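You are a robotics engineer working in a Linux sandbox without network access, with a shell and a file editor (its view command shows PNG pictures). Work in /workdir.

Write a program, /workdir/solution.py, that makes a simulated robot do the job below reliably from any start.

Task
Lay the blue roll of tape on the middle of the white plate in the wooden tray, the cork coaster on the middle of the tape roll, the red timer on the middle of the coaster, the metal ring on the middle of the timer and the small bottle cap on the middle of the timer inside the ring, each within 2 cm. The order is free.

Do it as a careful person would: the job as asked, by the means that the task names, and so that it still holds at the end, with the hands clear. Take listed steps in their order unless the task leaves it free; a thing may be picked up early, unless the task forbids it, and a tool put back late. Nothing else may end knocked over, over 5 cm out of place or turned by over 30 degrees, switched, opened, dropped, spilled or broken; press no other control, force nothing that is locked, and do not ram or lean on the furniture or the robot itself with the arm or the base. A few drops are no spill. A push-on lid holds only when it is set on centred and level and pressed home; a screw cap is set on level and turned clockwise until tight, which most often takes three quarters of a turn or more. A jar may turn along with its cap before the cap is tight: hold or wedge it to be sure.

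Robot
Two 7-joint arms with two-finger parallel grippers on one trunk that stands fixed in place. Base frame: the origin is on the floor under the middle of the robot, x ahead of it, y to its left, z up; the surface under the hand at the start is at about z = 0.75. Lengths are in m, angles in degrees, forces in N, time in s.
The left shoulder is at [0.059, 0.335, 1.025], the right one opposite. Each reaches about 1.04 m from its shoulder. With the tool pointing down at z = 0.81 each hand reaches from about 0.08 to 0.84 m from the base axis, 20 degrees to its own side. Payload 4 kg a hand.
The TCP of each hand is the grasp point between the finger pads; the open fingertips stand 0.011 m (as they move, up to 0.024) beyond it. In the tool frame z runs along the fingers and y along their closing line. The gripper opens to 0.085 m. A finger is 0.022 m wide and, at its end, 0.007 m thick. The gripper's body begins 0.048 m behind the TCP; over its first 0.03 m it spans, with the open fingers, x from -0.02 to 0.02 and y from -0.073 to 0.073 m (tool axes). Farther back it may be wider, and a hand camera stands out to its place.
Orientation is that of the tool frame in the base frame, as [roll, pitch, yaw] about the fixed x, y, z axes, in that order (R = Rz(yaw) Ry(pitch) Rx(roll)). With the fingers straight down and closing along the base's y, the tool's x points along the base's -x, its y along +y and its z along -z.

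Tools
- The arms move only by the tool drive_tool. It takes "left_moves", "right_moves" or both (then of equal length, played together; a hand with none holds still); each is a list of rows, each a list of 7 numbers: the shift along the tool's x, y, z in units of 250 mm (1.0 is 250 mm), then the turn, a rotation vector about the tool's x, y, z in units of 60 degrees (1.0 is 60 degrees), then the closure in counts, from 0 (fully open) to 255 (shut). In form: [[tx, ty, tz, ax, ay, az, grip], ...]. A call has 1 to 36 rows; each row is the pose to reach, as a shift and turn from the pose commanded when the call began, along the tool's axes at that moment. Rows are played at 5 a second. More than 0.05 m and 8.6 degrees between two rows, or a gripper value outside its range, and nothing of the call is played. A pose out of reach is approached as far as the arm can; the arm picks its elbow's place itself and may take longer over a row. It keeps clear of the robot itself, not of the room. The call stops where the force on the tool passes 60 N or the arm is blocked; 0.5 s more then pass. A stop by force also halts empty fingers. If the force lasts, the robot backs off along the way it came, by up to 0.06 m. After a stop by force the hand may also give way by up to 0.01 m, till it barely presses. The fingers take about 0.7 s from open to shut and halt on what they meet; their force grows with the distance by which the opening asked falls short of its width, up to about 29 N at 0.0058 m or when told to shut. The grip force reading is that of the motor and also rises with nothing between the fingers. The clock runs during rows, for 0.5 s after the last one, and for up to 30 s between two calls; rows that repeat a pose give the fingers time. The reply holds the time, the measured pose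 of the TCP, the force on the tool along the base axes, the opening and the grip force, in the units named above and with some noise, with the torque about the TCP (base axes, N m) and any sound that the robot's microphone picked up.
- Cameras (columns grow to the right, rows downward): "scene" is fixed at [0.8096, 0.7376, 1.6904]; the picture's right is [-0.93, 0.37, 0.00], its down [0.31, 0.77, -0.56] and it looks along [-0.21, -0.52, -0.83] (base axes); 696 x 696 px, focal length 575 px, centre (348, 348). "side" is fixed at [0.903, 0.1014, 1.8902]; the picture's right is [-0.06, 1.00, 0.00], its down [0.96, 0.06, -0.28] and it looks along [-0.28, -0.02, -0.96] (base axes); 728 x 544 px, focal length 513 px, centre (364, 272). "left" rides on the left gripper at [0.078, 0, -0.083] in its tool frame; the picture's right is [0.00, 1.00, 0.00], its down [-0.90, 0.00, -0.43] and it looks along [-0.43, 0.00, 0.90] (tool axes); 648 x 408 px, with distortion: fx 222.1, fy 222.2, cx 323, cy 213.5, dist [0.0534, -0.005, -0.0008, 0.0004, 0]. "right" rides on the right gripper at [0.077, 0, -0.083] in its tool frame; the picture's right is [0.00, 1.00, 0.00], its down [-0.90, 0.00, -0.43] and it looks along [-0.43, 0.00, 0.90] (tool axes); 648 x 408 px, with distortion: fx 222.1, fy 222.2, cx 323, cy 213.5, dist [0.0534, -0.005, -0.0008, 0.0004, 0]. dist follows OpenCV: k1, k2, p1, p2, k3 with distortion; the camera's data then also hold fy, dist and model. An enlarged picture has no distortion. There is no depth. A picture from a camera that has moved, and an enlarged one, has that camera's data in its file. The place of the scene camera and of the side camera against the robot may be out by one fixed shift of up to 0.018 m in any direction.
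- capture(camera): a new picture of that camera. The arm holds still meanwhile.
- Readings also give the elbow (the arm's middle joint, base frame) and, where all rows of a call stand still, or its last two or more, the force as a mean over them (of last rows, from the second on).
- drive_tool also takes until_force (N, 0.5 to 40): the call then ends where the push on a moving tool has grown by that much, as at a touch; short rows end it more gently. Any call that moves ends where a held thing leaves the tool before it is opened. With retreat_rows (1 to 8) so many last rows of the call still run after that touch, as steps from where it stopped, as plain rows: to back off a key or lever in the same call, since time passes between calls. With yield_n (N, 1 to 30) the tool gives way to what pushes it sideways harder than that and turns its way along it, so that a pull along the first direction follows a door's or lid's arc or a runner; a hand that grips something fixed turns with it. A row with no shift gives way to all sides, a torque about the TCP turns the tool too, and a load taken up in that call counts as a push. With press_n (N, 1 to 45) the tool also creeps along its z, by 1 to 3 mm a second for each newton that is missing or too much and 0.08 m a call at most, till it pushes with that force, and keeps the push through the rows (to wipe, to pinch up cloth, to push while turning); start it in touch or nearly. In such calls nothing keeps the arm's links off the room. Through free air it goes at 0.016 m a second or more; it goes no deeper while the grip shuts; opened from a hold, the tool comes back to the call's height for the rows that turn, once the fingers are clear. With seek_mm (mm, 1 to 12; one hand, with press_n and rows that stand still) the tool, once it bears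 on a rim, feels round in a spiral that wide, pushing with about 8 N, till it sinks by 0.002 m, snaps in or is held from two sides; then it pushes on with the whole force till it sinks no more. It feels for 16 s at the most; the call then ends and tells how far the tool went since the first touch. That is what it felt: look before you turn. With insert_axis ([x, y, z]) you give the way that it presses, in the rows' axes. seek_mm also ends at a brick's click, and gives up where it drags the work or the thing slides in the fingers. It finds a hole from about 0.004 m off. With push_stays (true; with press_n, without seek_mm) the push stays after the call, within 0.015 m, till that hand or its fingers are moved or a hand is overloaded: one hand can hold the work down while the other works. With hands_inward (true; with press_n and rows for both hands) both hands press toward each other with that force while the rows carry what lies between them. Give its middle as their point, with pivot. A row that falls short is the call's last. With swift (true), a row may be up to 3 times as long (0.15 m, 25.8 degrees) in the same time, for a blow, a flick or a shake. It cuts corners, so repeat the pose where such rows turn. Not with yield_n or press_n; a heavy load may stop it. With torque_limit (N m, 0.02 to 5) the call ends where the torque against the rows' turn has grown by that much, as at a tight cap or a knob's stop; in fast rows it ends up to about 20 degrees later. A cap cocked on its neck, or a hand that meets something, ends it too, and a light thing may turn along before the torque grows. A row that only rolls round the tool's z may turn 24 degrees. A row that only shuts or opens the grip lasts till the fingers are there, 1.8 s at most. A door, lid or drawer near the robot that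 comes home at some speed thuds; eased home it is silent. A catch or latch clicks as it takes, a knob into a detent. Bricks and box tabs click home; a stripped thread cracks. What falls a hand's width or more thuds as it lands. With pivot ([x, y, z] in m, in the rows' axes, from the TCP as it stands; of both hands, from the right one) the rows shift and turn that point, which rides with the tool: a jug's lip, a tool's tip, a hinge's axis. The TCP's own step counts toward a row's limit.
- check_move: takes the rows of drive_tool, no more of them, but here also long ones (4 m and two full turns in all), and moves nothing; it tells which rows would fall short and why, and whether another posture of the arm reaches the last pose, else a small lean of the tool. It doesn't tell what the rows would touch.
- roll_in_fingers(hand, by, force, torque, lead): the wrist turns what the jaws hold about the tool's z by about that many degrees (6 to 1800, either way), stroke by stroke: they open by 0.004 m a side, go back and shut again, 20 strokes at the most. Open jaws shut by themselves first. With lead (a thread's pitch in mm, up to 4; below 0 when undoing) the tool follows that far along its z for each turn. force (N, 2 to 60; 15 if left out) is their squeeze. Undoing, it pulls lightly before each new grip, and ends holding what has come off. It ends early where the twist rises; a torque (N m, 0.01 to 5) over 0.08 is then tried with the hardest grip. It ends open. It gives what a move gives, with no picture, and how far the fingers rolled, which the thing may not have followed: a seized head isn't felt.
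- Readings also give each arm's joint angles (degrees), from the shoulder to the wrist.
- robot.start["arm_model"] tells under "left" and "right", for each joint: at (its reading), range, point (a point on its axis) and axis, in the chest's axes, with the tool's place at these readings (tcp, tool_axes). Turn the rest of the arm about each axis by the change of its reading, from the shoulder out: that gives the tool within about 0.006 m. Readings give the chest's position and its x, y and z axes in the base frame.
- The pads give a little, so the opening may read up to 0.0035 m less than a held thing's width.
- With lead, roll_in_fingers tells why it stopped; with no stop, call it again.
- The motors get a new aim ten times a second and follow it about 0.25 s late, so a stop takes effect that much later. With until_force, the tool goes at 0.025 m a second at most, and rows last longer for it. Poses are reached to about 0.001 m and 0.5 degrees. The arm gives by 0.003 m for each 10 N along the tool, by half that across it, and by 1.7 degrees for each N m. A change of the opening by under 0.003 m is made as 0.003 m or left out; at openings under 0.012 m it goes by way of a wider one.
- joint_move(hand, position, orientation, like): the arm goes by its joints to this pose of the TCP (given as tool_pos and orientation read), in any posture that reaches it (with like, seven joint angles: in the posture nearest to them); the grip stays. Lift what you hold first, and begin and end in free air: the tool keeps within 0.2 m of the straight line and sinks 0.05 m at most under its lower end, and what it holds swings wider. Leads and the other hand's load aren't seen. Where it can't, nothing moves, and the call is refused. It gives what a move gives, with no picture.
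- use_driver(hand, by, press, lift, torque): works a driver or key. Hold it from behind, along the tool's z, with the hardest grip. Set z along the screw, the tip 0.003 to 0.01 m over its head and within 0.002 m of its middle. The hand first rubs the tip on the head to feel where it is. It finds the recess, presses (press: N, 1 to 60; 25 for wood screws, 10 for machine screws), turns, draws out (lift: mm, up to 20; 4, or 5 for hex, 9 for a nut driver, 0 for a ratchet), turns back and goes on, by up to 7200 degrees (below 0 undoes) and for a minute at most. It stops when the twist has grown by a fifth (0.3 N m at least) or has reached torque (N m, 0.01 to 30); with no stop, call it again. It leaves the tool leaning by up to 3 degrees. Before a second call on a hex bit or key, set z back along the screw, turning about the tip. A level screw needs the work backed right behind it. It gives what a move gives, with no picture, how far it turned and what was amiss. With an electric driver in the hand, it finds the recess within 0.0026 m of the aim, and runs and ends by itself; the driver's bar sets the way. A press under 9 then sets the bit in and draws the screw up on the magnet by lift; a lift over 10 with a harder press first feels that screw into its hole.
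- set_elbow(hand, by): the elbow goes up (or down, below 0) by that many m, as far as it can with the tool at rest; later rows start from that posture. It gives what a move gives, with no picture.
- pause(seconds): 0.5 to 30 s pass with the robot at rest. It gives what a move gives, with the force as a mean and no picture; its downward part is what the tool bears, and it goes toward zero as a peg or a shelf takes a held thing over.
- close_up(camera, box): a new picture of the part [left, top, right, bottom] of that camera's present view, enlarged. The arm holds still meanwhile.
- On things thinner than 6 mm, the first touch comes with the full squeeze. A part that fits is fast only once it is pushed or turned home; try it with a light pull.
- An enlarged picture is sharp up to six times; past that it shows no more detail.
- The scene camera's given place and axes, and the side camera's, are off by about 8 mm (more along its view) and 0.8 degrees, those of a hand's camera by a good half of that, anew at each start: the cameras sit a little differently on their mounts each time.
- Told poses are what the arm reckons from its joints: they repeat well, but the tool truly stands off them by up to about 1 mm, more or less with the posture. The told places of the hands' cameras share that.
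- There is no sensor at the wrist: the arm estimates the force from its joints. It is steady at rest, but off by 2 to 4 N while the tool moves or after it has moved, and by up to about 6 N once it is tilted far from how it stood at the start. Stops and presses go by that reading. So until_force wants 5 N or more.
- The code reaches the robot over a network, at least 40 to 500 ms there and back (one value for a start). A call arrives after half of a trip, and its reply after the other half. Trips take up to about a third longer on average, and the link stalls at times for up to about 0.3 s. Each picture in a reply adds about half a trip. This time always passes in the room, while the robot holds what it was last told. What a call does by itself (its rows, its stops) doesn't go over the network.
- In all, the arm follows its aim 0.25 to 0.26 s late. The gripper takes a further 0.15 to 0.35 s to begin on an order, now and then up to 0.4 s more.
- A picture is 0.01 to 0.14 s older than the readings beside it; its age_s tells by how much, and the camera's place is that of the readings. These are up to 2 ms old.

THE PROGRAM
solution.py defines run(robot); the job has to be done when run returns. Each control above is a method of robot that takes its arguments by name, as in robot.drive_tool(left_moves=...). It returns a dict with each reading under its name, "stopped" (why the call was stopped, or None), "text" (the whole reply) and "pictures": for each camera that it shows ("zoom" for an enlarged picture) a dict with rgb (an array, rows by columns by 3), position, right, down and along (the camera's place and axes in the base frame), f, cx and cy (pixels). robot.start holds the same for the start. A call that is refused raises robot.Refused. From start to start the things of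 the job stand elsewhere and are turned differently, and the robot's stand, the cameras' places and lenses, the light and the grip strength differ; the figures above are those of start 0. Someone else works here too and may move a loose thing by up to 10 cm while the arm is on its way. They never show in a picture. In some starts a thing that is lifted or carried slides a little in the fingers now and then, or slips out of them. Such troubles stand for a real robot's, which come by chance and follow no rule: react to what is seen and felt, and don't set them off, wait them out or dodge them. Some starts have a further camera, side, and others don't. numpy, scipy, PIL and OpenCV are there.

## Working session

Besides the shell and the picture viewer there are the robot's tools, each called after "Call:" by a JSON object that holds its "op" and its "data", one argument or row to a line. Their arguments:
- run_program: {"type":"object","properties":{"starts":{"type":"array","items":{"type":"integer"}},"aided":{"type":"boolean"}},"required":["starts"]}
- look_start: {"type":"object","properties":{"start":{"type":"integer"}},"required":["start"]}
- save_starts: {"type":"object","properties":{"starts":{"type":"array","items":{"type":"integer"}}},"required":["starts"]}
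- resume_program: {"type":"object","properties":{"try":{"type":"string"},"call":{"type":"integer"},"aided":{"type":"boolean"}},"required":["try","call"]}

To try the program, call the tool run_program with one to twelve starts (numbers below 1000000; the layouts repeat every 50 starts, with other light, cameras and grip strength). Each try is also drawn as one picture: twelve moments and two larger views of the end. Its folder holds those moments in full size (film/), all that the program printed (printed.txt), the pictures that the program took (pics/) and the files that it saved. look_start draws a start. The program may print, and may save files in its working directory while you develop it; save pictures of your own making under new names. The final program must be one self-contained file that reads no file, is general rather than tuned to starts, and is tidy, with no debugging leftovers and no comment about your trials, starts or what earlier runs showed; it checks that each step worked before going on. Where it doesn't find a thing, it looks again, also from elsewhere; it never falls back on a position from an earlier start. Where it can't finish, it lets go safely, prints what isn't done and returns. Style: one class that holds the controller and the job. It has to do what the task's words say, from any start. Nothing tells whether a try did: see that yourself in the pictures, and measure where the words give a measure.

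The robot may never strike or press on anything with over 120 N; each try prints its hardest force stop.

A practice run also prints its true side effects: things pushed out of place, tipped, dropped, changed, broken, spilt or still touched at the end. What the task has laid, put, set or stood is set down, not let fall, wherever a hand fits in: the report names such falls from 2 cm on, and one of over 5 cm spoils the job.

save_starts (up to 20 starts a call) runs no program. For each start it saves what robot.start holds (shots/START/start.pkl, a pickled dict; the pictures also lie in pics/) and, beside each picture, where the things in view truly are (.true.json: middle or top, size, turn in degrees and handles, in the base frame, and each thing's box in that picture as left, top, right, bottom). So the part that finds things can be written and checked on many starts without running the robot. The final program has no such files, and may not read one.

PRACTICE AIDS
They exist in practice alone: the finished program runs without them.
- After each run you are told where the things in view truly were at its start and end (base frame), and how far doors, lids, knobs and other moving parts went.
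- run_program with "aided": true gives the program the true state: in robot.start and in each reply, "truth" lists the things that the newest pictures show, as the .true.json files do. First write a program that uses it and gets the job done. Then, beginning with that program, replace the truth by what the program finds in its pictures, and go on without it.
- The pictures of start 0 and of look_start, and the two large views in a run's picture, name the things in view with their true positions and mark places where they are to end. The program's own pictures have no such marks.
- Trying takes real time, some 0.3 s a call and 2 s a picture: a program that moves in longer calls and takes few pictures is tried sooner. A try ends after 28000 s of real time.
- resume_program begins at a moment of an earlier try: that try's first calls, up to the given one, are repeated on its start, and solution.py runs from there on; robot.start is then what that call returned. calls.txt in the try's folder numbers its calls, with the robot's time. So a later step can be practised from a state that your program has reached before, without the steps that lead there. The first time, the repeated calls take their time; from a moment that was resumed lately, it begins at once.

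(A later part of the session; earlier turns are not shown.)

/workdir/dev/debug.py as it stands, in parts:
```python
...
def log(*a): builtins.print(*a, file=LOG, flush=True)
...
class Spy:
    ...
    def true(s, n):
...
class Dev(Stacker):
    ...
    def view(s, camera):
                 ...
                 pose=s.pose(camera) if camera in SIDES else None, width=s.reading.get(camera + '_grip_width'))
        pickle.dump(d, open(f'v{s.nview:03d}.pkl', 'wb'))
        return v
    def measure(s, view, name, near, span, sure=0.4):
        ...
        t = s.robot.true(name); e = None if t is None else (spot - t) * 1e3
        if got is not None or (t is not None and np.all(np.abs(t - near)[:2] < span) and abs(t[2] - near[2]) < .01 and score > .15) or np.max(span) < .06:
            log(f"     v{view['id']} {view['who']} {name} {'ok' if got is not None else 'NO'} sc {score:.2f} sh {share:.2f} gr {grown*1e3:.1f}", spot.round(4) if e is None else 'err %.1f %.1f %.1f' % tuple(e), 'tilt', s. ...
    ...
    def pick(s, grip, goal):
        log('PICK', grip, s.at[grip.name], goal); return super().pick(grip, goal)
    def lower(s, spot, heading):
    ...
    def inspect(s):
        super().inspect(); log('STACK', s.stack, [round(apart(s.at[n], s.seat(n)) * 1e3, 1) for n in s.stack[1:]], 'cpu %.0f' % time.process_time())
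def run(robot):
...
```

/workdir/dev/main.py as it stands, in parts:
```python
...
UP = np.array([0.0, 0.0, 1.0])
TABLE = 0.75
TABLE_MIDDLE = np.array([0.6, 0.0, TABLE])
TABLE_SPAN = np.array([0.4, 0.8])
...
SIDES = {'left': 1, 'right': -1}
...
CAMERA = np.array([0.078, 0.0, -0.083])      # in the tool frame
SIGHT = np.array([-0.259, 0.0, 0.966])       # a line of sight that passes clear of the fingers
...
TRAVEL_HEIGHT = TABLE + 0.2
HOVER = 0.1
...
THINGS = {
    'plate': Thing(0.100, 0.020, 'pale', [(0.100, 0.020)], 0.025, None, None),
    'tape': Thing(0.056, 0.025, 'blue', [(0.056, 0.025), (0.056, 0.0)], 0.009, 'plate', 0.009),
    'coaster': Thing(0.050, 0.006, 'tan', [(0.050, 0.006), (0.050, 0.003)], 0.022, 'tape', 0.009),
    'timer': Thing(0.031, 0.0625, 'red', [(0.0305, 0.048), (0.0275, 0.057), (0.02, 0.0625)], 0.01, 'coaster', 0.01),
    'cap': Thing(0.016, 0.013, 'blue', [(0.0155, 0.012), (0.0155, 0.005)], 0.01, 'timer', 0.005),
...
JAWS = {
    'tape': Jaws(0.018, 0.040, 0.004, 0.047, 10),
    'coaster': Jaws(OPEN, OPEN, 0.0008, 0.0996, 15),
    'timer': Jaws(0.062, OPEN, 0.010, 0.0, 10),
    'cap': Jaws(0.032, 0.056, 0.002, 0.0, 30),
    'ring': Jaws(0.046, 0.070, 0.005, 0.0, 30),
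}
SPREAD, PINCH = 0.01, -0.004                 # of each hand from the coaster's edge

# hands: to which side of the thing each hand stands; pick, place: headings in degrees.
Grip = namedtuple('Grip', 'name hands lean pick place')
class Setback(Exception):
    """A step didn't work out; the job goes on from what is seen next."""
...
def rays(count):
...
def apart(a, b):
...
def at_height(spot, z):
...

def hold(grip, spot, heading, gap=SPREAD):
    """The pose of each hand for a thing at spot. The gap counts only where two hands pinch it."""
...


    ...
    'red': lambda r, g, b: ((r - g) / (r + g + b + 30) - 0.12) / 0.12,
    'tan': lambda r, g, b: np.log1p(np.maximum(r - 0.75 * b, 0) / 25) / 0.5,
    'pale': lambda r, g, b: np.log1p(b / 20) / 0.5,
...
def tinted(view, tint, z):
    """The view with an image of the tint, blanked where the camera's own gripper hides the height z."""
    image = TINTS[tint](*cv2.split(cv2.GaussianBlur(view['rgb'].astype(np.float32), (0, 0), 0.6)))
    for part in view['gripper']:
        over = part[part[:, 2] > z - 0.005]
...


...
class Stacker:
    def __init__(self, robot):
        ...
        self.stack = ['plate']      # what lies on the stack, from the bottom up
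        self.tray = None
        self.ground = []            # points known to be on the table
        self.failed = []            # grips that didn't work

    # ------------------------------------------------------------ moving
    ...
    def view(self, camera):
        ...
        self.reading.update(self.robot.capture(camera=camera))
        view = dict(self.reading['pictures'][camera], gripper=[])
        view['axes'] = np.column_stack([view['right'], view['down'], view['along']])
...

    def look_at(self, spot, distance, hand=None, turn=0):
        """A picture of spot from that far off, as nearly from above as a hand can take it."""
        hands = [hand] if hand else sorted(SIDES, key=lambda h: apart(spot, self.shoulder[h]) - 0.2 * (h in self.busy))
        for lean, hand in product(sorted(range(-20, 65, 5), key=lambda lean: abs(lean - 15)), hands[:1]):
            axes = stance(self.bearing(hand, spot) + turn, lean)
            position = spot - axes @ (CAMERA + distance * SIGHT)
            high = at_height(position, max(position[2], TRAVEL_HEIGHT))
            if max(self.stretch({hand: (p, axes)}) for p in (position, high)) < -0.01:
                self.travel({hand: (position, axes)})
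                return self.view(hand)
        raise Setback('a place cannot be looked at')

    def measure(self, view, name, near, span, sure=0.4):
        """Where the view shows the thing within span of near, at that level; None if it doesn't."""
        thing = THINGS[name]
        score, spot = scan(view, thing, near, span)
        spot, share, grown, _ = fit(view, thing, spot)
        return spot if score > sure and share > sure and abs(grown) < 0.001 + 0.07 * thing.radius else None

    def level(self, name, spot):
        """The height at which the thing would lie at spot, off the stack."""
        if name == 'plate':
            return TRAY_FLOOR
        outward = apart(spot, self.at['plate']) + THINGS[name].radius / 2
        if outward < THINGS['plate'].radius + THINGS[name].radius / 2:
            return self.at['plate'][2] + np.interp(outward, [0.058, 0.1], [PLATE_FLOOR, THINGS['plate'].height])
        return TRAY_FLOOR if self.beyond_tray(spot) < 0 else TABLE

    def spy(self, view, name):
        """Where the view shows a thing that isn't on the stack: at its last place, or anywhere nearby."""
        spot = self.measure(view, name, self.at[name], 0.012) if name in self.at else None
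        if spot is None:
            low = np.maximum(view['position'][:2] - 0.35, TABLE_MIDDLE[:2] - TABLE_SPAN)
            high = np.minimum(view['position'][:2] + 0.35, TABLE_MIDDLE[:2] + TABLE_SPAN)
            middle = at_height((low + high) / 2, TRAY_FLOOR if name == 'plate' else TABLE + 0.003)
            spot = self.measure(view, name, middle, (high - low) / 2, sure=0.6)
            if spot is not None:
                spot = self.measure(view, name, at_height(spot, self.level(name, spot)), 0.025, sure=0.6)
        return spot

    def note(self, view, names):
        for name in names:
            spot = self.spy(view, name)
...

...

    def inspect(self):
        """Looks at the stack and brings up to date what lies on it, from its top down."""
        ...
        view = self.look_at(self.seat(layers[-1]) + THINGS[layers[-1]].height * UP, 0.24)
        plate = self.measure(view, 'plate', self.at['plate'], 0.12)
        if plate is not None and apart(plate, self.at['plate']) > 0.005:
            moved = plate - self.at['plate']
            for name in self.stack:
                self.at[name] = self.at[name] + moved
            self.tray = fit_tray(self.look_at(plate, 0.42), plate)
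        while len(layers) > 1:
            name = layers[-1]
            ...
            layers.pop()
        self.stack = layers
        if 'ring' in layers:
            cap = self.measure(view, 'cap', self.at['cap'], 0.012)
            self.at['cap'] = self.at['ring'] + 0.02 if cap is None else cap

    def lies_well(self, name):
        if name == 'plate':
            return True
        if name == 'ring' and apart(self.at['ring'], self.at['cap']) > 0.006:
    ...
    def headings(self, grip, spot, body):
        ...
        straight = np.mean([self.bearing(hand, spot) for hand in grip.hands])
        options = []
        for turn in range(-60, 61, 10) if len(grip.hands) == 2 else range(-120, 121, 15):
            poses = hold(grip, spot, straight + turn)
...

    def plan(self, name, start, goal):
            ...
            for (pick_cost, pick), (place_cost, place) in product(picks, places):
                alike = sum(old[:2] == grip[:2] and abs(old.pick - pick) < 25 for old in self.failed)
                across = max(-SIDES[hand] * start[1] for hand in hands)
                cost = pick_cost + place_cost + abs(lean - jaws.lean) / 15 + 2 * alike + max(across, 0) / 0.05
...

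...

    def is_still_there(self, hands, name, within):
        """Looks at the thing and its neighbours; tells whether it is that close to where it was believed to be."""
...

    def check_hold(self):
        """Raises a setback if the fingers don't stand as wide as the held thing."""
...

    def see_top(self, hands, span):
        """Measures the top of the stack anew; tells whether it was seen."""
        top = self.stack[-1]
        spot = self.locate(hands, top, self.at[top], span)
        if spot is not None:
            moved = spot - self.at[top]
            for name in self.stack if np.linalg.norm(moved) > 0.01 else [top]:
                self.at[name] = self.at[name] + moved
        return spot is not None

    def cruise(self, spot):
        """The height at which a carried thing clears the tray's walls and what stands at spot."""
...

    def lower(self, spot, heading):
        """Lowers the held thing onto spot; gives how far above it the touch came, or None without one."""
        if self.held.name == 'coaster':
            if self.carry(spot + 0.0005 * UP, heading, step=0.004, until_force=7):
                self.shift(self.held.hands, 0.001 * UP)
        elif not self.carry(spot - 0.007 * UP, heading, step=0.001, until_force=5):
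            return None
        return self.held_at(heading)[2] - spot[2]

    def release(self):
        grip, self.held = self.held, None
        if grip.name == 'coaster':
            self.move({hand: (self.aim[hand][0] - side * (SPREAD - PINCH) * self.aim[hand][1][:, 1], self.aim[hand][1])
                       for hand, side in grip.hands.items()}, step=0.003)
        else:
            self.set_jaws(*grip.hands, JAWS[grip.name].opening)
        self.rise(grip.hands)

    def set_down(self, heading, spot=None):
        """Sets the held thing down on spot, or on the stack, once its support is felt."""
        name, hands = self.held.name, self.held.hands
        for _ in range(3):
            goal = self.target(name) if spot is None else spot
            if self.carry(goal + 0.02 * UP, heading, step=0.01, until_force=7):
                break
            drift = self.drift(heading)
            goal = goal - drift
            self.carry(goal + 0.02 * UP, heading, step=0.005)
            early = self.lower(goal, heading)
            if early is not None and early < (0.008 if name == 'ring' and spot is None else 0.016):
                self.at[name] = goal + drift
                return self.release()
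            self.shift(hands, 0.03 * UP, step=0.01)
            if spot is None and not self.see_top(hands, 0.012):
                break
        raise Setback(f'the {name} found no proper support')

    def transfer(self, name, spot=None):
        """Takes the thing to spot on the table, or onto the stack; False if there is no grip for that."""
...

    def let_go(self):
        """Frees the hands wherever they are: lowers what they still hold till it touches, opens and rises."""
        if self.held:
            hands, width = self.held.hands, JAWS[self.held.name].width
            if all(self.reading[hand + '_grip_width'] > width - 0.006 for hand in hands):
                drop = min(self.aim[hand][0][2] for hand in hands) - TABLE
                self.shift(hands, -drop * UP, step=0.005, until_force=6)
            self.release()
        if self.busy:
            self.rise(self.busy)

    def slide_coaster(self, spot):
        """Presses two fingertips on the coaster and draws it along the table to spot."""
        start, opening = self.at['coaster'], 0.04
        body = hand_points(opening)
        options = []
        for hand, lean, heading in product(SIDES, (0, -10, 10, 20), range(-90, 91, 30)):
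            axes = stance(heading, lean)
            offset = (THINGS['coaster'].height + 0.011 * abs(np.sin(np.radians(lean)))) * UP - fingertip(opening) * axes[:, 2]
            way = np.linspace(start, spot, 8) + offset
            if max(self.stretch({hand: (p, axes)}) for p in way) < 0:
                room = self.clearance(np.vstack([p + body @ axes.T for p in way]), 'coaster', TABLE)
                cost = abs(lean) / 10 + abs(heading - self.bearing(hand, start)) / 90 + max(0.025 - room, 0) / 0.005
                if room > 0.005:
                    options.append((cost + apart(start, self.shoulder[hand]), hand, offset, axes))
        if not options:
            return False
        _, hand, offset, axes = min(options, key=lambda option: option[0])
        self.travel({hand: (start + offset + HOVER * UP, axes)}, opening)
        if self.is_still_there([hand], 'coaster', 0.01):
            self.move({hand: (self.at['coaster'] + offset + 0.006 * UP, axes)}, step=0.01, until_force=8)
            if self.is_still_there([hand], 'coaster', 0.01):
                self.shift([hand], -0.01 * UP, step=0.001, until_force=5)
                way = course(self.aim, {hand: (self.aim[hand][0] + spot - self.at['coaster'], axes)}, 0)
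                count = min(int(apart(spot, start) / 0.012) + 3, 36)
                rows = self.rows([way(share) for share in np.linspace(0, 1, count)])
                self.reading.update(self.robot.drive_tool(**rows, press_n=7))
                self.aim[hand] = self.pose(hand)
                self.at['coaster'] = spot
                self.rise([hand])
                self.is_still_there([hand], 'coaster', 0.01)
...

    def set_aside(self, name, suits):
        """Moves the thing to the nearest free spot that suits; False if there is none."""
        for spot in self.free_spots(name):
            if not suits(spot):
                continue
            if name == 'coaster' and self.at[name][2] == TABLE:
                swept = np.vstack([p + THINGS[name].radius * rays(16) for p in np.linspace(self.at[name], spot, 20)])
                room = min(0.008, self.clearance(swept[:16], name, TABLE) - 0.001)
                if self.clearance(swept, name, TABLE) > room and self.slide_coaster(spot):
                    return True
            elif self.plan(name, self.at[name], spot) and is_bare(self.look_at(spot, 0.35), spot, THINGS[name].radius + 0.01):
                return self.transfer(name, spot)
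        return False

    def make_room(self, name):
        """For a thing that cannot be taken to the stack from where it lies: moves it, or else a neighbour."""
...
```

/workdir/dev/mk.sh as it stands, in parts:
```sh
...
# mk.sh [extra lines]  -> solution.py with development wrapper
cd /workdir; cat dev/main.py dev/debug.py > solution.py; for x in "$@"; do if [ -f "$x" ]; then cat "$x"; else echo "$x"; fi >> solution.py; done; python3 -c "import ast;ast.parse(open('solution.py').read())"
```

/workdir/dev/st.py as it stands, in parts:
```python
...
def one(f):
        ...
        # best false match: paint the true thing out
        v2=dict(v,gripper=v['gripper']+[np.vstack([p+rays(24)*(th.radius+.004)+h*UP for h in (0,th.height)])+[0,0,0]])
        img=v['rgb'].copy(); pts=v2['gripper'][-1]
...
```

View /workdir/dev/m.png

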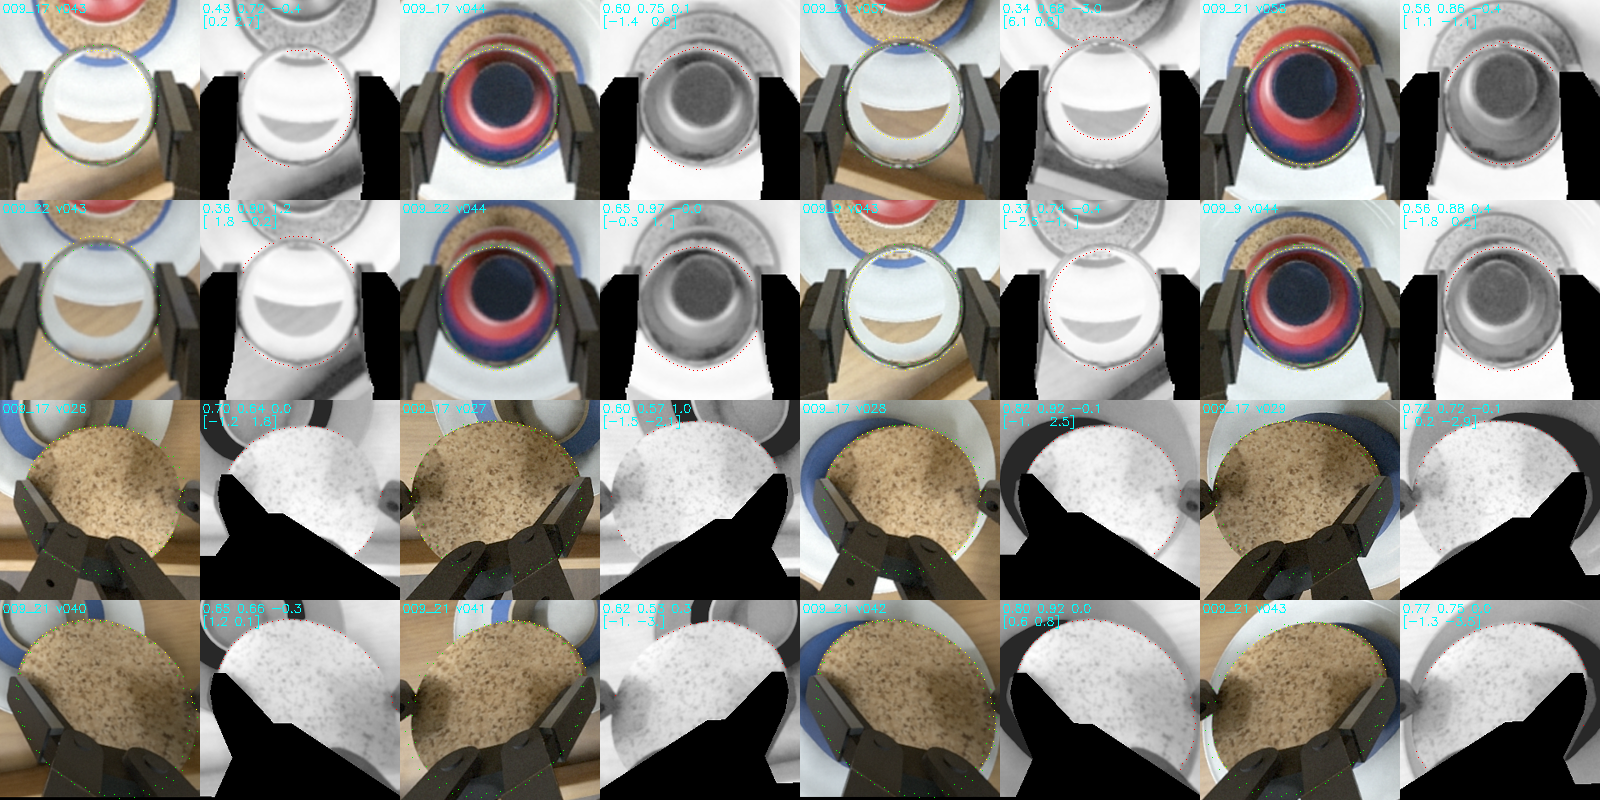

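```bash
cd /workdir/dev; cat > ed.py <<'E'
class Ed:
    def __init__(s,f='main.py'): s.f=f; s.t=open(f).read()
    def rep(s,a,b,n=1):
        assert s.t.count(a)>=1 and (n==0 or s.t.count(a)==n),(s.t.count(a),a[:80]); s.t=s.t.replace(a,b)
    def between(s,a,b,new):
        i=s.t.index(a); j=s.t.index(b,i+1); s.t=s.t[:i]+new+s.t[j:]
    def save(s): open(s.f,'w').write(s.t)
E
python3 - <<'E'
from ed import Ed
e=Ed()
e.rep("np.maximum(r - 0.75 * b, 0) / 25","np.maximum(np.minimum(r, 1.45 * g) - 0.75 * b, 0) / 25")
e.rep("view['gripper']","view['hidden']",0); e.rep("gripper=[])","hidden=[])")
e.rep("blanked where the camera's own gripper hides the height z","blanked where the view's known solids hide the height z")
e.between("    def look_at(","    def level(",'''    def look_at(self, spot, distance, hand=None, turn=0):
        """A picture of spot from that far off, as nearly from above as a hand can take it."""
        hands = [hand] if hand else sorted(SIDES, key=lambda h: apart(spot, self.shoulder[h]) - 0.15 * (h in self.busy))
        for hand, lean in product(hands, sorted(range(-20, 65, 5), key=lambda lean: abs(lean - 15))):
            axes = stance(self.bearing(hand, spot) + turn, lean)
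            position = spot - axes @ (CAMERA + distance * SIGHT)
            high = at_height(position, max(position[2], TRAVEL_HEIGHT))
            if max(self.stretch({hand: (p, axes)}) for p in (position, high)) < -0.01:
                self.travel({hand: (position, axes)})
                return self.view(hand)
        raise Setback('a place cannot be looked at')

    def measure(self, view, name, near, span, sure=0.45):
        """Where the view shows the thing within span of near, at that level; None if it doesn't."""
        thing = THINGS[name]
        score, spot = scan(view, thing, near, span)
        spot, share, grown, _ = fit(view, thing, spot)
        pixel = np.linalg.norm(spot - view['position']) / view['f']
        return spot if min(score, share) > sure and abs(grown) < 0.001 + 0.06 * thing.radius + pixel else None

''')
e.between("    def spy(","    def note(",'''    def spy(self, view, name):
        """Where the view shows a thing that isn't on the stack: at its last place, or anywhere nearby."""
        if name in self.at and (spot := self.measure(view, name, self.at[name], 0.012, sure=0.55)) is not None:
            return spot
        others = [solid(THINGS[other], spot) for other, spot in self.at.items() if other not in (name, 'plate')]
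        view = dict(view, hidden=view['hidden'] + others)
        low = np.maximum(view['position'][:2] - 0.35, TABLE_MIDDLE[:2] - TABLE_SPAN)
        high = np.minimum(view['position'][:2] + 0.35, TABLE_MIDDLE[:2] + TABLE_SPAN)
        score, spot = scan(view, THINGS[name], at_height((low + high) / 2, TABLE + 0.005), (high - low) / 2)
        if score < 0.5:
            return None
        return self.measure(view, name, at_height(spot, self.level(name, spot)), 0.025, sure=0.7)

''')
e.rep('''def hold(grip''','''def solid(thing, spot):
    """Points around the thing standing at spot."""
    return np.vstack([spot + (thing.radius + 0.002) * rays(16) + z * UP for z in np.linspace(0, thing.height, 5)])


def hold(grip''')
e.between("        plate = self.measure(view, 'plate', self.at['plate'], 0.12)\n        if plate is not None and","        while len(layers)",'''        plate = self.measure(view, 'plate', self.at['plate'], 0.12)
        if plate is not None and apart(plate, self.at['plate']) > 0.006:
            self.shift_stack(plate - self.at['plate'])
''')
e.rep('''        self.stack = layers
        if 'ring' in layers:
            cap = self.measure(view, 'cap', self.at['cap'], 0.012)
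            self.at['cap'] = self.at['ring'] + 0.02 if cap is None else cap
''','''        self.stack = layers
        if 'ring' in layers:
            cap = self.measure(view, 'cap', self.at['cap'], 0.012)
            self.cap_inside = cap is not None and apart(cap, self.at['ring']) < 0.006
        if self.tray_in_doubt:
            self.tray = fit_tray(self.look_at(self.at['plate'], 0.42), self.at['plate'])
            self.tray_in_doubt = False
''')
e.rep('''        if name == 'plate':
            return True
        if name == 'ring' and apart(self.at['ring'], self.at['cap']) > 0.006:
            return False
        return apart(self.at[name], self.seat(name)) < THINGS[name].slack
''','''        if name == 'plate':
            return True
        return apart(self.at[name], self.seat(name)) < THINGS[name].slack and (name != 'ring' or self.cap_inside)
''')
e.rep('''    def inspect(self):''','''    def shift_stack(self, by):
        for name in self.stack:
            self.at[name] = self.at[name] + by
        self.tray_in_doubt = True

    def inspect(self):''')
e.rep('''        self.tray = None
''','''        self.cap_inside = False     # whether the cap was seen inside the ring
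        self.tray = None            # its middle and its axes
        self.tray_in_doubt = False
''')
e.between("    def is_still_there(","    def check_hold(",'''    def has_moved(self, hands, name):
        """Looks at the thing and its neighbours; gives how far it is from where it was, or None if it isn't seen."""
        views = [self.view(hand) for hand in hands]
        self.note(views[0], [other for other in self.at if other != name and other not in self.stack])
        spots = [spot for view in views if (spot := self.spy(view, name)) is not None]
        if not spots:
            return None
        before, self.at[name] = self.at[name], np.mean(spots, axis=0)
        return apart(self.at[name], before)

    def hover(self, poses, name, opening):
        """Takes the hands to poses over the thing; tells whether it is still there."""
        self.travel(poses, opening)
        moved = self.has_moved(poses, name)
        if moved is None:
            del self.at[name]
        return moved is not None and moved < 0.01

    def pick(self, grip, goal):
        """Takes hold of the thing; False if that has to be planned anew."""
        name, jaws = grip.name, JAWS[grip.name]
        self.tried.append((grip, self.at[name]))
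        if not self.hover(hold(grip, self.at[name] + HOVER * UP, grip.pick), name, jaws.opening):
            return False
        spot = self.at[name]
        route = [hold(grip, place + lift * UP, heading) for place, lift, heading in
                 ((spot, 0, grip.pick), (spot, HOVER, grip.pick), (goal, 0.05, grip.place), (goal, 0, grip.place))]
        if any(key.endswith('fall short') for key in self.robot.check_move(**self.rows(route))):
            return False
        self.move(route[1], step=0.01)
        if self.move(route[0], step=0.01, until_force=8):
            self.shift(grip.hands, 0.002 * UP)
        if (self.has_moved(grip.hands, name) or 0) > 0.005:
            return False
        if max(self.aim[hand][0][2] - route[0][hand][0][2] for hand in grip.hands) > THINGS[name].height / 2:
            return False
        if name == 'coaster':
            self.move(hold(grip, spot, grip.pick, PINCH), step=0.003)
        else:
            self.set_jaws(*grip.hands, jaws.width - 0.012)
        self.held = grip
        self.check_hold()
        return True

''')
e.rep("        self.failed = []            # grips that didn't work\n","        self.tried = []             # the grips tried so far, each with the spot where it was tried\n")
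e.rep("""                alike = sum(old[:2] == grip[:2] and abs(old.pick - pick) < 25 for old in self.failed)
""","""                alike = sum(old.hands == hands and abs(old.pick - pick) < 25 for old in tried)
""")
e.rep("""        options = []
        for hands, lean in product(choices""","""        tried = [grip for grip, spot in self.tried if grip.name == name and apart(spot, start) < 0.01]
        options = []
        for hands, lean in product(choices""")
e.between("    def see_top(","    def cruise(",'''    def see_top(self, hands, span):
        """Measures the top of the stack anew; tells whether it was seen."""
        top = self.stack[-1]
        spot = self.locate(hands, top, self.at[top], span)
        if spot is not None:
            if apart(spot, self.at[top]) > 0.01:
                self.shift_stack(spot - self.at[top])
            self.at[top] = spot
        return spot is not None

''')
e.between("    def lower(","    def release(",'''    def lower(self, spot, heading):
        """Lowers the held thing onto spot; gives how far above it the touch came, or None without one."""
        hands = self.held.hands
        if self.held.name == 'coaster':
            if self.carry(spot + 0.0005 * UP, heading, step=0.004, until_force=7):
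                self.shift(hands, 0.001 * UP)
            return self.held_at(heading)[2] - spot[2]
        before = 0
        for _ in range(4):
            if not self.carry(spot - 0.007 * UP, heading, step=0.001, until_force=5):
                return None
            early = self.held_at(heading)[2] - spot[2]
            if early < 0.003 or abs(early - before) < 0.0015:
                break
            before = early
            self.shift(hands, 0.003 * UP)
        return early

''')
e.between("    def set_down(","    def transfer(",'''    def set_down(self, heading, spot=None):
        """Sets the held thing down on spot, or on the stack, and opens only once its support is felt."""
        name, hands = self.held.name, self.held.hands
        for _ in range(3):
            goal = self.target(name) if spot is None else spot
            if not self.carry(goal + 0.02 * UP, heading, step=0.01, until_force=7):
                drift = self.drift(heading)
                self.carry(goal - drift + 0.02 * UP, heading, step=0.005)
                early = self.lower(goal - drift, heading)
                if early is not None and early < (0.008 if name == 'ring' and spot is None else 0.016):
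                    self.at[name] = goal
                    return self.release()
            self.shift(hands, 0.025 * UP, step=0.01)
            if spot is None and not self.see_top(hands, 0.012):
                break
        raise Setback(f'the {name} found no proper support')

''')
e.between("    def let_go(","    def set_aside(",'''    def let_go(self):
        """Frees the hands wherever they are: lowers what they still hold till it touches, opens and rises."""
        if self.held:
            hands, width = self.held.hands, JAWS[self.held.name].width
            if all(self.reading[hand + '_grip_width'] > width - 0.006 for hand in hands):
                drop = min(self.aim[hand][0][2] for hand in hands) - TABLE
                self.shift(hands, -drop * UP, step=0.005, until_force=6)
            self.at.pop(self.held.name, None)
            self.release()
        if self.busy:
            self.rise(self.busy)

    def plan_slide(self, start, goal):
        """The hand, its offset from the coaster and its axes for drawing it from start to goal; None if there is none."""
        swept = [p + THINGS['coaster'].radius * rays(16) for p in np.linspace(start, goal, 20)]
        if self.clearance(np.vstack(swept), 'coaster', TABLE) < min(0.008, self.clearance(swept[0], 'coaster', TABLE) - 0.001):
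            return None
        body, options = hand_points(SLIDE_OPENING), []
        for hand, lean, heading in product(SIDES, (0, -10, 10, 20), range(-90, 91, 30)):
            axes = stance(heading, lean)
            offset = (THINGS['coaster'].height + 0.011 * abs(axes[2, 0])) * UP - fingertip(SLIDE_OPENING) * axes[:, 2]
            way = np.linspace(start, goal, 8) + offset
            if max(self.stretch({hand: (p, axes)}) for p in way) < 0:
                room = self.clearance(np.vstack([p + body @ axes.T for p in way]), 'coaster', TABLE)
                cost = abs(lean) / 10 + abs(heading - self.bearing(hand, start)) / 90 + max(0.025 - room, 0) / 0.005
                if room > 0.005:
                    options.append((cost + apart(start, self.shoulder[hand]), hand, offset, axes))
        return min(options, key=lambda option: option[0])[1:] if options else None

    def slide_coaster(self, goal):
        """Draws the coaster along the table under the fingertips; it lags behind them, so this takes several strokes."""
        for _ in range(12):
            start = self.at.get('coaster', goal)
            plan = self.plan_slide(start, goal)
            if apart(start, goal) < 0.012 or plan is None:
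                return
            hand, offset, axes = plan
            if not self.hover({hand: (start + offset + HOVER * UP, axes)}, 'coaster', SLIDE_OPENING):
                continue
            stroke = (goal - start) * min(1, 0.07 / apart(start, goal))
            first = self.at['coaster'] + offset - 0.2 * stroke
            if self.move({hand: (first + 0.006 * UP, axes)}, step=0.01, until_force=8):
                continue
            if (self.has_moved([hand], 'coaster') or 0) < 0.01:
                self.shift([hand], -0.01 * UP, step=0.001, until_force=5)
                path = [{hand: (self.aim[hand][0] + share * stroke, axes)} for share in np.linspace(0, 1, 8)]
                self.reading.update(self.robot.drive_tool(**self.rows(path), press_n=7))
                self.aim[hand] = self.pose(hand)
                self.shift([hand], HOVER * UP)
                self.has_moved([hand], 'coaster')

''')
e.between("    def set_aside(","    def make_room(",'''    def set_aside(self, name, suits):
        """Moves the thing to the nearest free spot that suits; False if there is none."""
        here = self.at[name]
        for spot in filter(suits, self.free_spots(name)):
            if name == 'coaster' and here[2] == TABLE:
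                if self.plan_slide(here, spot):
                    self.slide_coaster(spot)
                    return True
            elif self.plan(name, here, spot) and is_bare(self.look_at(spot, 0.35), spot, THINGS[name].radius + 0.01):
                return self.transfer(name, spot)
        return False

''')
e.rep("SPREAD, PINCH = 0.01, -0.004                 # of each hand from the coaster's edge\n","SPREAD, PINCH = 0.01, -0.004                 # of each hand from the coaster's edge\nSLIDE_OPENING = 0.02\n")
e.save()
e=Ed('debug.py')
e.rep("sure=0.4)","sure=0.45)")
e.rep("if got is not None or (t is not None and np.all(np.abs(t - near)[:2] < span) and abs(t[2] - near[2]) < .01 and score > .15) or np.max(span) < .06:","if ('note' not in ''.join(f.name for f in traceback.extract_stack()[-4:])) or (got is not None and (t is None or apart(got, t) > .005)):")
e.rep("log('PICK', grip, s.at[grip.name], goal)","log('PICK', grip.name, grip.hands, grip.lean, round(grip.pick), round(grip.place), s.at[grip.name], goal)")
e.rep("[round(apart(s.at[n], s.seat(n)) * 1e3, 1) for","[round(float(apart(s.at[n], s.seat(n))) * 1e3, 1) for")
e.rep("""        pickle.dump(d, open""","""        if s.held and s.robot.true(s.held.name) is not None:
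            h = next(iter(s.held.hands)); ax = s.pose(h)[1]; hd = np.degrees(np.arctan2(ax[0, 1], -ax[1, 1]))
            log('   HELD', s.held.name, ((s.robot.true(s.held.name) - s.held_at(hd)) @ (stance(hd, 0) * [1, -1, -1]) * 1e3).round(1), 'tilt', d['tilt'][s.held.name])
        pickle.dump(d, open""")
e.save()
for f in ('vs.py','st.py'):
    e=Ed(f); e.rep("'gripper'","'hidden'",0); e.t=e.t.replace("gripper=v","hidden=v"); e.save()
E
./mk.sh; python3 -m pyflakes main.py 2>/dev/null
```

```text
(no output)
```

Call:
{"op": "run_program", "data": {
  "starts": [1,6,13,14,24,32,37,8],
  "aided": true
}}

```text
start 1: the program ran to its end; ended at 356 s after 168 calls; force stops 0; side effects: none; picture: runs/010_start1/film.png
truly, at the start (base frame, m): masking tape middle [0.828, 0.359, 0.762], turned -70.0 degrees; side plate top [0.78, -0.168, 0.765], turned -90.0 degrees; coaster middle [0.519, -0.091, 0.753], turned -112.0 degrees; kitchen timer middle [0.475, -0.472, 0.767], turned 114.0 degrees; coaster top [0.519, -0.091, 0.756], turned -112.0 degrees; napkin ring middle [0.664, 0.23, 0.764], turned 152.0 degrees; dial middle [0.475, -0.472, 0.798], turned to 0.0 degrees (shut 0.0, open 355.0); lid middle [0.82, 0.182, 0.756], turned -90.0 degrees; side plate middle [0.78, -0.168, 0.769], turned -90.0 degrees
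truly, at the end (base frame, m): masking tape middle [0.78, -0.168, 0.778], turned -96.0 degrees; side plate top [0.78, -0.168, 0.765], turned -90.0 degrees; coaster middle [0.782, -0.168, 0.793], turned -95.0 degrees; kitchen timer middle [0.783, -0.168, 0.813], turned 144.0 degrees; coaster top [0.782, -0.168, 0.796], turned -95.0 degrees; napkin ring middle [0.784, -0.169, 0.872], turned 128.0 degrees; dial middle [0.783, -0.168, 0.844], turned to 0.0 degrees (shut 0.0, open 355.0); lid middle [0.783, -0.168, 0.865], turned -114.0 degrees
truly, parts that move: dial turns from 0 (shut) to 355 (open) degrees: 0 at the start, 0 to 0.1 on the way, 0 at the end; box end flap turns from 0 (shut) to 90 (open) degrees: 0 at the start, 0 to 0 on the way, 0 at the end
The stack is complete.

start 6: the program ran to its end; ended at 357 s after 160 calls; force stops 0; side effects: none; picture: runs/010_start6/film.png
truly, at the start (base frame, m): masking tape middle [0.48, 0.462, 0.762], turned -68.0 degrees; side plate top [0.73, -0.08, 0.765], turned -90.0 degrees; coaster middle [0.464, -0.425, 0.753], turned -122.0 degrees; kitchen timer middle [0.516, -0.289, 0.767], turned -94.0 degrees; coaster top [0.464, -0.425, 0.756], turned -122.0 degrees; napkin ring middle [0.434, 0.234, 0.764], turned 39.0 degrees; dial middle [0.516, -0.289, 0.798], turned to 0.0 degrees (shut 0.0, open 355.0); lid middle [0.77, 0.27, 0.756], turned -90.0 degrees
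truly, at the end (base frame, m): masking tape middle [0.729, -0.08, 0.778], turned -102.0 degrees; side plate top [0.73, -0.08, 0.765], turned -90.0 degrees; coaster middle [0.73, -0.08, 0.793], turned -120.0 degrees; kitchen timer middle [0.729, -0.079, 0.813], turned -79.0 degrees; coaster top [0.73, -0.08, 0.796], turned -120.0 degrees; napkin ring middle [0.727, -0.079, 0.872], turned 81.0 degrees; dial middle [0.729, -0.079, 0.844], turned to 0.3 degrees (shut 0.0, open 355.0); lid middle [0.728, -0.08, 0.865], turned -116.0 degrees
truly, parts that move: dial turns from 0 (shut) to 355 (open) degrees: 0 at the start, 0 to 0.3 on the way, 0.3 at the end; box end flap turns from 0 (shut) to 90 (open) degrees: 0 at the start, 0 to 0 on the way, 0 at the end
The stack is complete.

start 13: the program ran to its end; ended at 419 s after 218 calls; force stops 0; side effects: none; picture: runs/010_start13/film.png
truly, at the start (base frame, m): masking tape middle [0.592, 0.301, 0.762], turned 101.0 degrees; side plate top [0.73, -0.161, 0.765], turned -90.0 degrees; coaster middle [0.405, -0.099, 0.753], turned 117.0 degrees; kitchen timer middle [0.566, -0.561, 0.767], turned -61.0 degrees; coaster top [0.405, -0.099, 0.756], turned 117.0 degrees; napkin ring middle [0.47, 0.138, 0.764], turned -161.0 degrees; dial middle [0.566, -0.561, 0.798], turned to 0.0 degrees (shut 0.0, open 355.0); lid middle [0.77, 0.189, 0.756], turned -90.0 degrees
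truly, at the end (base frame, m): masking tape middle [0.73, -0.16, 0.778], turned 71.0 degrees; side plate top [0.73, -0.161, 0.765], turned -90.0 degrees; coaster middle [0.733, -0.161, 0.793], turned 156.0 degrees; kitchen timer middle [0.735, -0.16, 0.813], turned -23.0 degrees; coaster top [0.733, -0.161, 0.796], turned 156.0 degrees; napkin ring middle [0.736, -0.158, 0.872], turned 60.0 degrees; dial middle [0.735, -0.16, 0.844], turned to 0.0 degrees (shut 0.0, open 355.0); lid middle [0.735, -0.158, 0.865], turned -114.0 degrees
truly, parts that move: dial turns from 0 (shut) to 355 (open) degrees: 0 at the start, 0 to 0 on the way, 0 at the end; box end flap turns from 0 (shut) to 90 (open) degrees: 0 at the start, 0 to 0 on the way, 0 at the end
Setback: the tape is not in the fingers
Setback: the tape is not in the fingers
Setback: the ring is not in the fingers
The stack is complete.

start 14: the program ran to its end; ended at 310 s after 162 calls; force stops 0; side effects: none; picture: runs/010_start14/film.png
truly, at the start (base frame, m): masking tape middle [0.569, 0.491, 0.762], turned -74.0 degrees; side plate top [0.78, 0.113, 0.765], turned -90.0 degrees; coaster middle [0.511, -0.014, 0.753], turned 157.0 degrees; kitchen timer middle [0.554, -0.403, 0.767], turned 64.0 degrees; coaster top [0.511, -0.014, 0.756], turned 157.0 degrees; napkin ring middle [0.499, 0.274, 0.764], turned -12.0 degrees; dial middle [0.554, -0.403, 0.798], turned to 0.0 degrees (shut 0.0, open 355.0); lid middle [0.82, 0.463, 0.756], turned -90.0 degrees; side plate middle [0.78, 0.113, 0.769], turned -90.0 degrees; wooden tray middle [0.78, 0.113, 0.781], turned -90.0 degrees
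truly, at the end (base frame, m): masking tape middle [0.779, 0.114, 0.778], turned -107.0 degrees; side plate top [0.78, 0.113, 0.765], turned -90.0 degrees; coaster middle [0.781, 0.114, 0.793], turned 155.0 degrees; kitchen timer middle [0.781, 0.114, 0.813], turned 120.0 degrees; coaster top [0.781, 0.114, 0.796], turned 155.0 degrees; napkin ring middle [0.78, 0.116, 0.872], turned 9.0 degrees; dial middle [0.781, 0.114, 0.844], turned to 0.1 degrees (shut 0.0, open 355.0); lid middle [0.78, 0.115, 0.865], turned -116.0 degrees
truly, parts that move: dial turns from 0 (shut) to 355 (open) degrees: 0 at the start, 0 to 0.3 on the way, 0.1 at the end; box end flap turns from 0 (shut) to 90 (open) degrees: 0 at the start, 0 to 0 on the way, 0 at the end
The stack is complete.

start 24: the program ran to its end; ended at 687 s after 339 calls; force stops 0; side effects: none; picture: runs/010_start24/film.png
truly, at the start (base frame, m): masking tape middle [0.423, 0.222, 0.762], turned 79.0 degrees; side plate top [0.68, -0.159, 0.765], turned -90.0 degrees; coaster middle [0.435, -0.441, 0.753], turned -24.0 degrees; kitchen timer middle [0.647, -0.445, 0.767], turned 28.0 degrees; coaster top [0.435, -0.441, 0.756], turned -24.0 degrees; napkin ring middle [0.414, -0.126, 0.764], turned -36.0 degrees; dial middle [0.647, -0.445, 0.798], turned to 0.0 degrees (shut 0.0, open 355.0); lid middle [0.72, 0.191, 0.756], turned -90.0 degrees; side plate middle [0.68, -0.159, 0.769], turned -90.0 degrees; marker pen middle [0.767, -0.503, 0.759], turned -110.0 degrees; wooden tray middle [0.68, -0.159, 0.781], turned -90.0 degrees
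truly, at the end (base frame, m): masking tape middle [0.509, 0.082, 0.79], turned 91.0 degrees; side plate top [0.68, -0.159, 0.765], turned -90.0 degrees; coaster middle [0.435, -0.441, 0.753], turned -24.0 degrees; kitchen timer middle [0.647, -0.445, 0.767], turned 28.0 degrees; coaster top [0.435, -0.441, 0.756], turned -24.0 degrees; napkin ring middle [0.414, -0.126, 0.764], turned -36.0 degrees; dial middle [0.647, -0.445, 0.798], turned to 0.0 degrees (shut 0.0, open 355.0); lid middle [0.72, 0.191, 0.756], turned -90.0 degrees; marker pen middle [0.767, -0.503, 0.759], turned -110.0 degrees
truly, parts that move: dial turns from 0 (shut) to 355 (open) degrees: 0 at the start, 0 to 0 on the way, 0 at the end; box end flap turns from 0 (shut) to 90 (open) degrees: 0 at the start, 0 to 0 on the way, 0 at the end
Setback: the tape is not in the fingers
Setback: the tape was not found
Setback: the tape was not found
Setback: the tape was not found
Setback: the tape was not found
Setback: the tape was not found
Setback: the tape was not found
Setback: the tape was not found
Setback: the tape was not found
Not done: tape, coaster, timer, cap, ring

start 32: the program ran to its end; ended at 513 s after 226 calls; force stops 0; side effects: none; picture: runs/010_start32/film.png
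truly, at the start (base frame, m): masking tape middle [0.811, 0.299, 0.762], turned 163.0 degrees; side plate top [0.73, -0.161, 0.765], turned -90.0 degrees; coaster middle [0.482, -0.453, 0.753], turned -60.0 degrees; kitchen timer middle [0.671, -0.524, 0.767], turned 48.0 degrees; coaster top [0.482, -0.453, 0.756], turned -60.0 degrees; napkin ring middle [0.382, 0.04, 0.764], turned -83.0 degrees; dial middle [0.671, -0.524, 0.798], turned to 0.0 degrees (shut 0.0, open 355.0); lid middle [0.77, 0.189, 0.756], turned -90.0 degrees; side plate middle [0.73, -0.161, 0.769], turned -90.0 degrees; wooden tray middle [0.73, -0.161, 0.781], turned -90.0 degrees; marker pen middle [0.817, -0.503, 0.759], turned -110.0 degrees
truly, at the end (base frame, m): masking tape middle [0.731, -0.161, 0.778], turned 128.0 degrees; side plate top [0.73, -0.161, 0.765], turned -90.0 degrees; coaster middle [0.733, -0.161, 0.793], turned -61.0 degrees; kitchen timer middle [0.732, -0.16, 0.813], turned 80.0 degrees; coaster top [0.733, -0.161, 0.796], turned -61.0 degrees; napkin ring middle [0.731, -0.161, 0.872], turned -119.0 degrees; dial middle [0.732, -0.16, 0.844], turned to 0.2 degrees (shut 0.0, open 355.0); lid middle [0.732, -0.16, 0.865], turned -116.0 degrees
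truly, parts that move: dial turns from 0 (shut) to 355 (open) degrees: 0 at the start, 0 to 0.2 on the way, 0.2 at the end; box end flap turns from 0 (shut) to 90 (open) degrees: 0 at the start, 0 to 0 on the way, 0 at the end
The stack is complete.

start 37: the program ran to its end; ended at 550 s after 290 calls; force stops 0; side effects: none; picture: runs/010_start37/film.png
truly, at the start (base frame, m): masking tape middle [0.598, 0.593, 0.762], turned 74.0 degrees; side plate top [0.774, 0.05, 0.765], turned -90.0 degrees; coaster middle [0.503, 0.114, 0.753], turned -104.0 degrees; kitchen timer middle [0.541, -0.49, 0.767], turned 142.0 degrees; coaster top [0.503, 0.114, 0.756], turned -104.0 degrees; napkin ring middle [0.415, 0.418, 0.764], turned 102.0 degrees; dial middle [0.541, -0.49, 0.798], turned to 0.0 degrees (shut 0.0, open 355.0); lid middle [0.814, 0.4, 0.756], turned -90.0 degrees; side plate middle [0.774, 0.05, 0.769], turned -90.0 degrees; wooden tray middle [0.774, 0.05, 0.781], turned -90.0 degrees; marker pen middle [0.817, -0.453, 0.759], turned -110.0 degrees
truly, at the end (base frame, m): masking tape middle [0.642, 0.304, 0.792], turned 47.0 degrees; side plate top [0.774, 0.05, 0.765], turned -90.0 degrees; coaster middle [0.503, 0.114, 0.753], turned -104.0 degrees; kitchen timer middle [0.541, -0.49, 0.767], turned 142.0 degrees; coaster top [0.503, 0.114, 0.756], turned -104.0 degrees; napkin ring middle [0.415, 0.418, 0.764], turned 102.0 degrees; dial middle [0.541, -0.49, 0.798], turned to 0.0 degrees (shut 0.0, open 355.0); lid middle [0.814, 0.4, 0.756], turned -90.0 degrees
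truly, parts that move: dial turns from 0 (shut) to 355 (open) degrees: 0 at the start, 0 to 0 on the way, 0 at the end; box end flap turns from 0 (shut) to 90 (open) degrees: 0 at the start, 0 to 0 on the way, 0 at the end
Setback: the tape is not in the fingers
Setback: the tape was not found
Setback: the tape was not found
Setback: the tape was not found
Setback: the tape was not found
Setback: the tape was not found
Setback: the tape was not found
Setback: the tape was not found
Setback: the tape was not found
Not done: tape, coaster, timer, cap, ring

start 8: the program ran to its end; ended at 429 s after 228 calls; force stops 0; side effects: none; picture: runs/010_start8/film.png
truly, at the start (base frame, m): masking tape middle [0.481, 0.477, 0.762], turned -123.0 degrees; side plate top [0.73, -0.02, 0.765], turned -90.0 degrees; coaster middle [0.462, -0.356, 0.753], turned -124.0 degrees; kitchen timer middle [0.398, -0.496, 0.767], turned -21.0 degrees; coaster top [0.462, -0.356, 0.756], turned -124.0 degrees; napkin ring middle [0.376, 0.258, 0.764], turned 84.0 degrees; dial middle [0.398, -0.496, 0.798], turned to 0.0 degrees (shut 0.0, open 355.0); lid middle [0.77, 0.33, 0.756], turned -90.0 degrees; marker pen middle [0.817, -0.453, 0.759], turned -110.0 degrees
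truly, at the end (base frame, m): masking tape middle [0.729, -0.019, 0.778], turned -166.0 degrees; coaster middle [0.729, -0.019, 0.793], turned -125.0 degrees; kitchen timer middle [0.727, -0.021, 0.813], turned 75.0 degrees; napkin ring middle [0.727, -0.021, 0.872], turned 145.0 degrees; dial middle [0.727, -0.021, 0.844], turned to 0.0 degrees (shut 0.0, open 355.0); lid middle [0.726, -0.021, 0.865], turned -118.0 degrees
truly, parts that move: dial turns from 0 (shut) to 355 (open) degrees: 0 at the start, 0 to 0 on the way, 0 at the end; box end flap turns from 0 (shut) to 90 (open) degrees: 0 at the start, 0 to 0 on the way, 0 at the end
The stack is complete.
```

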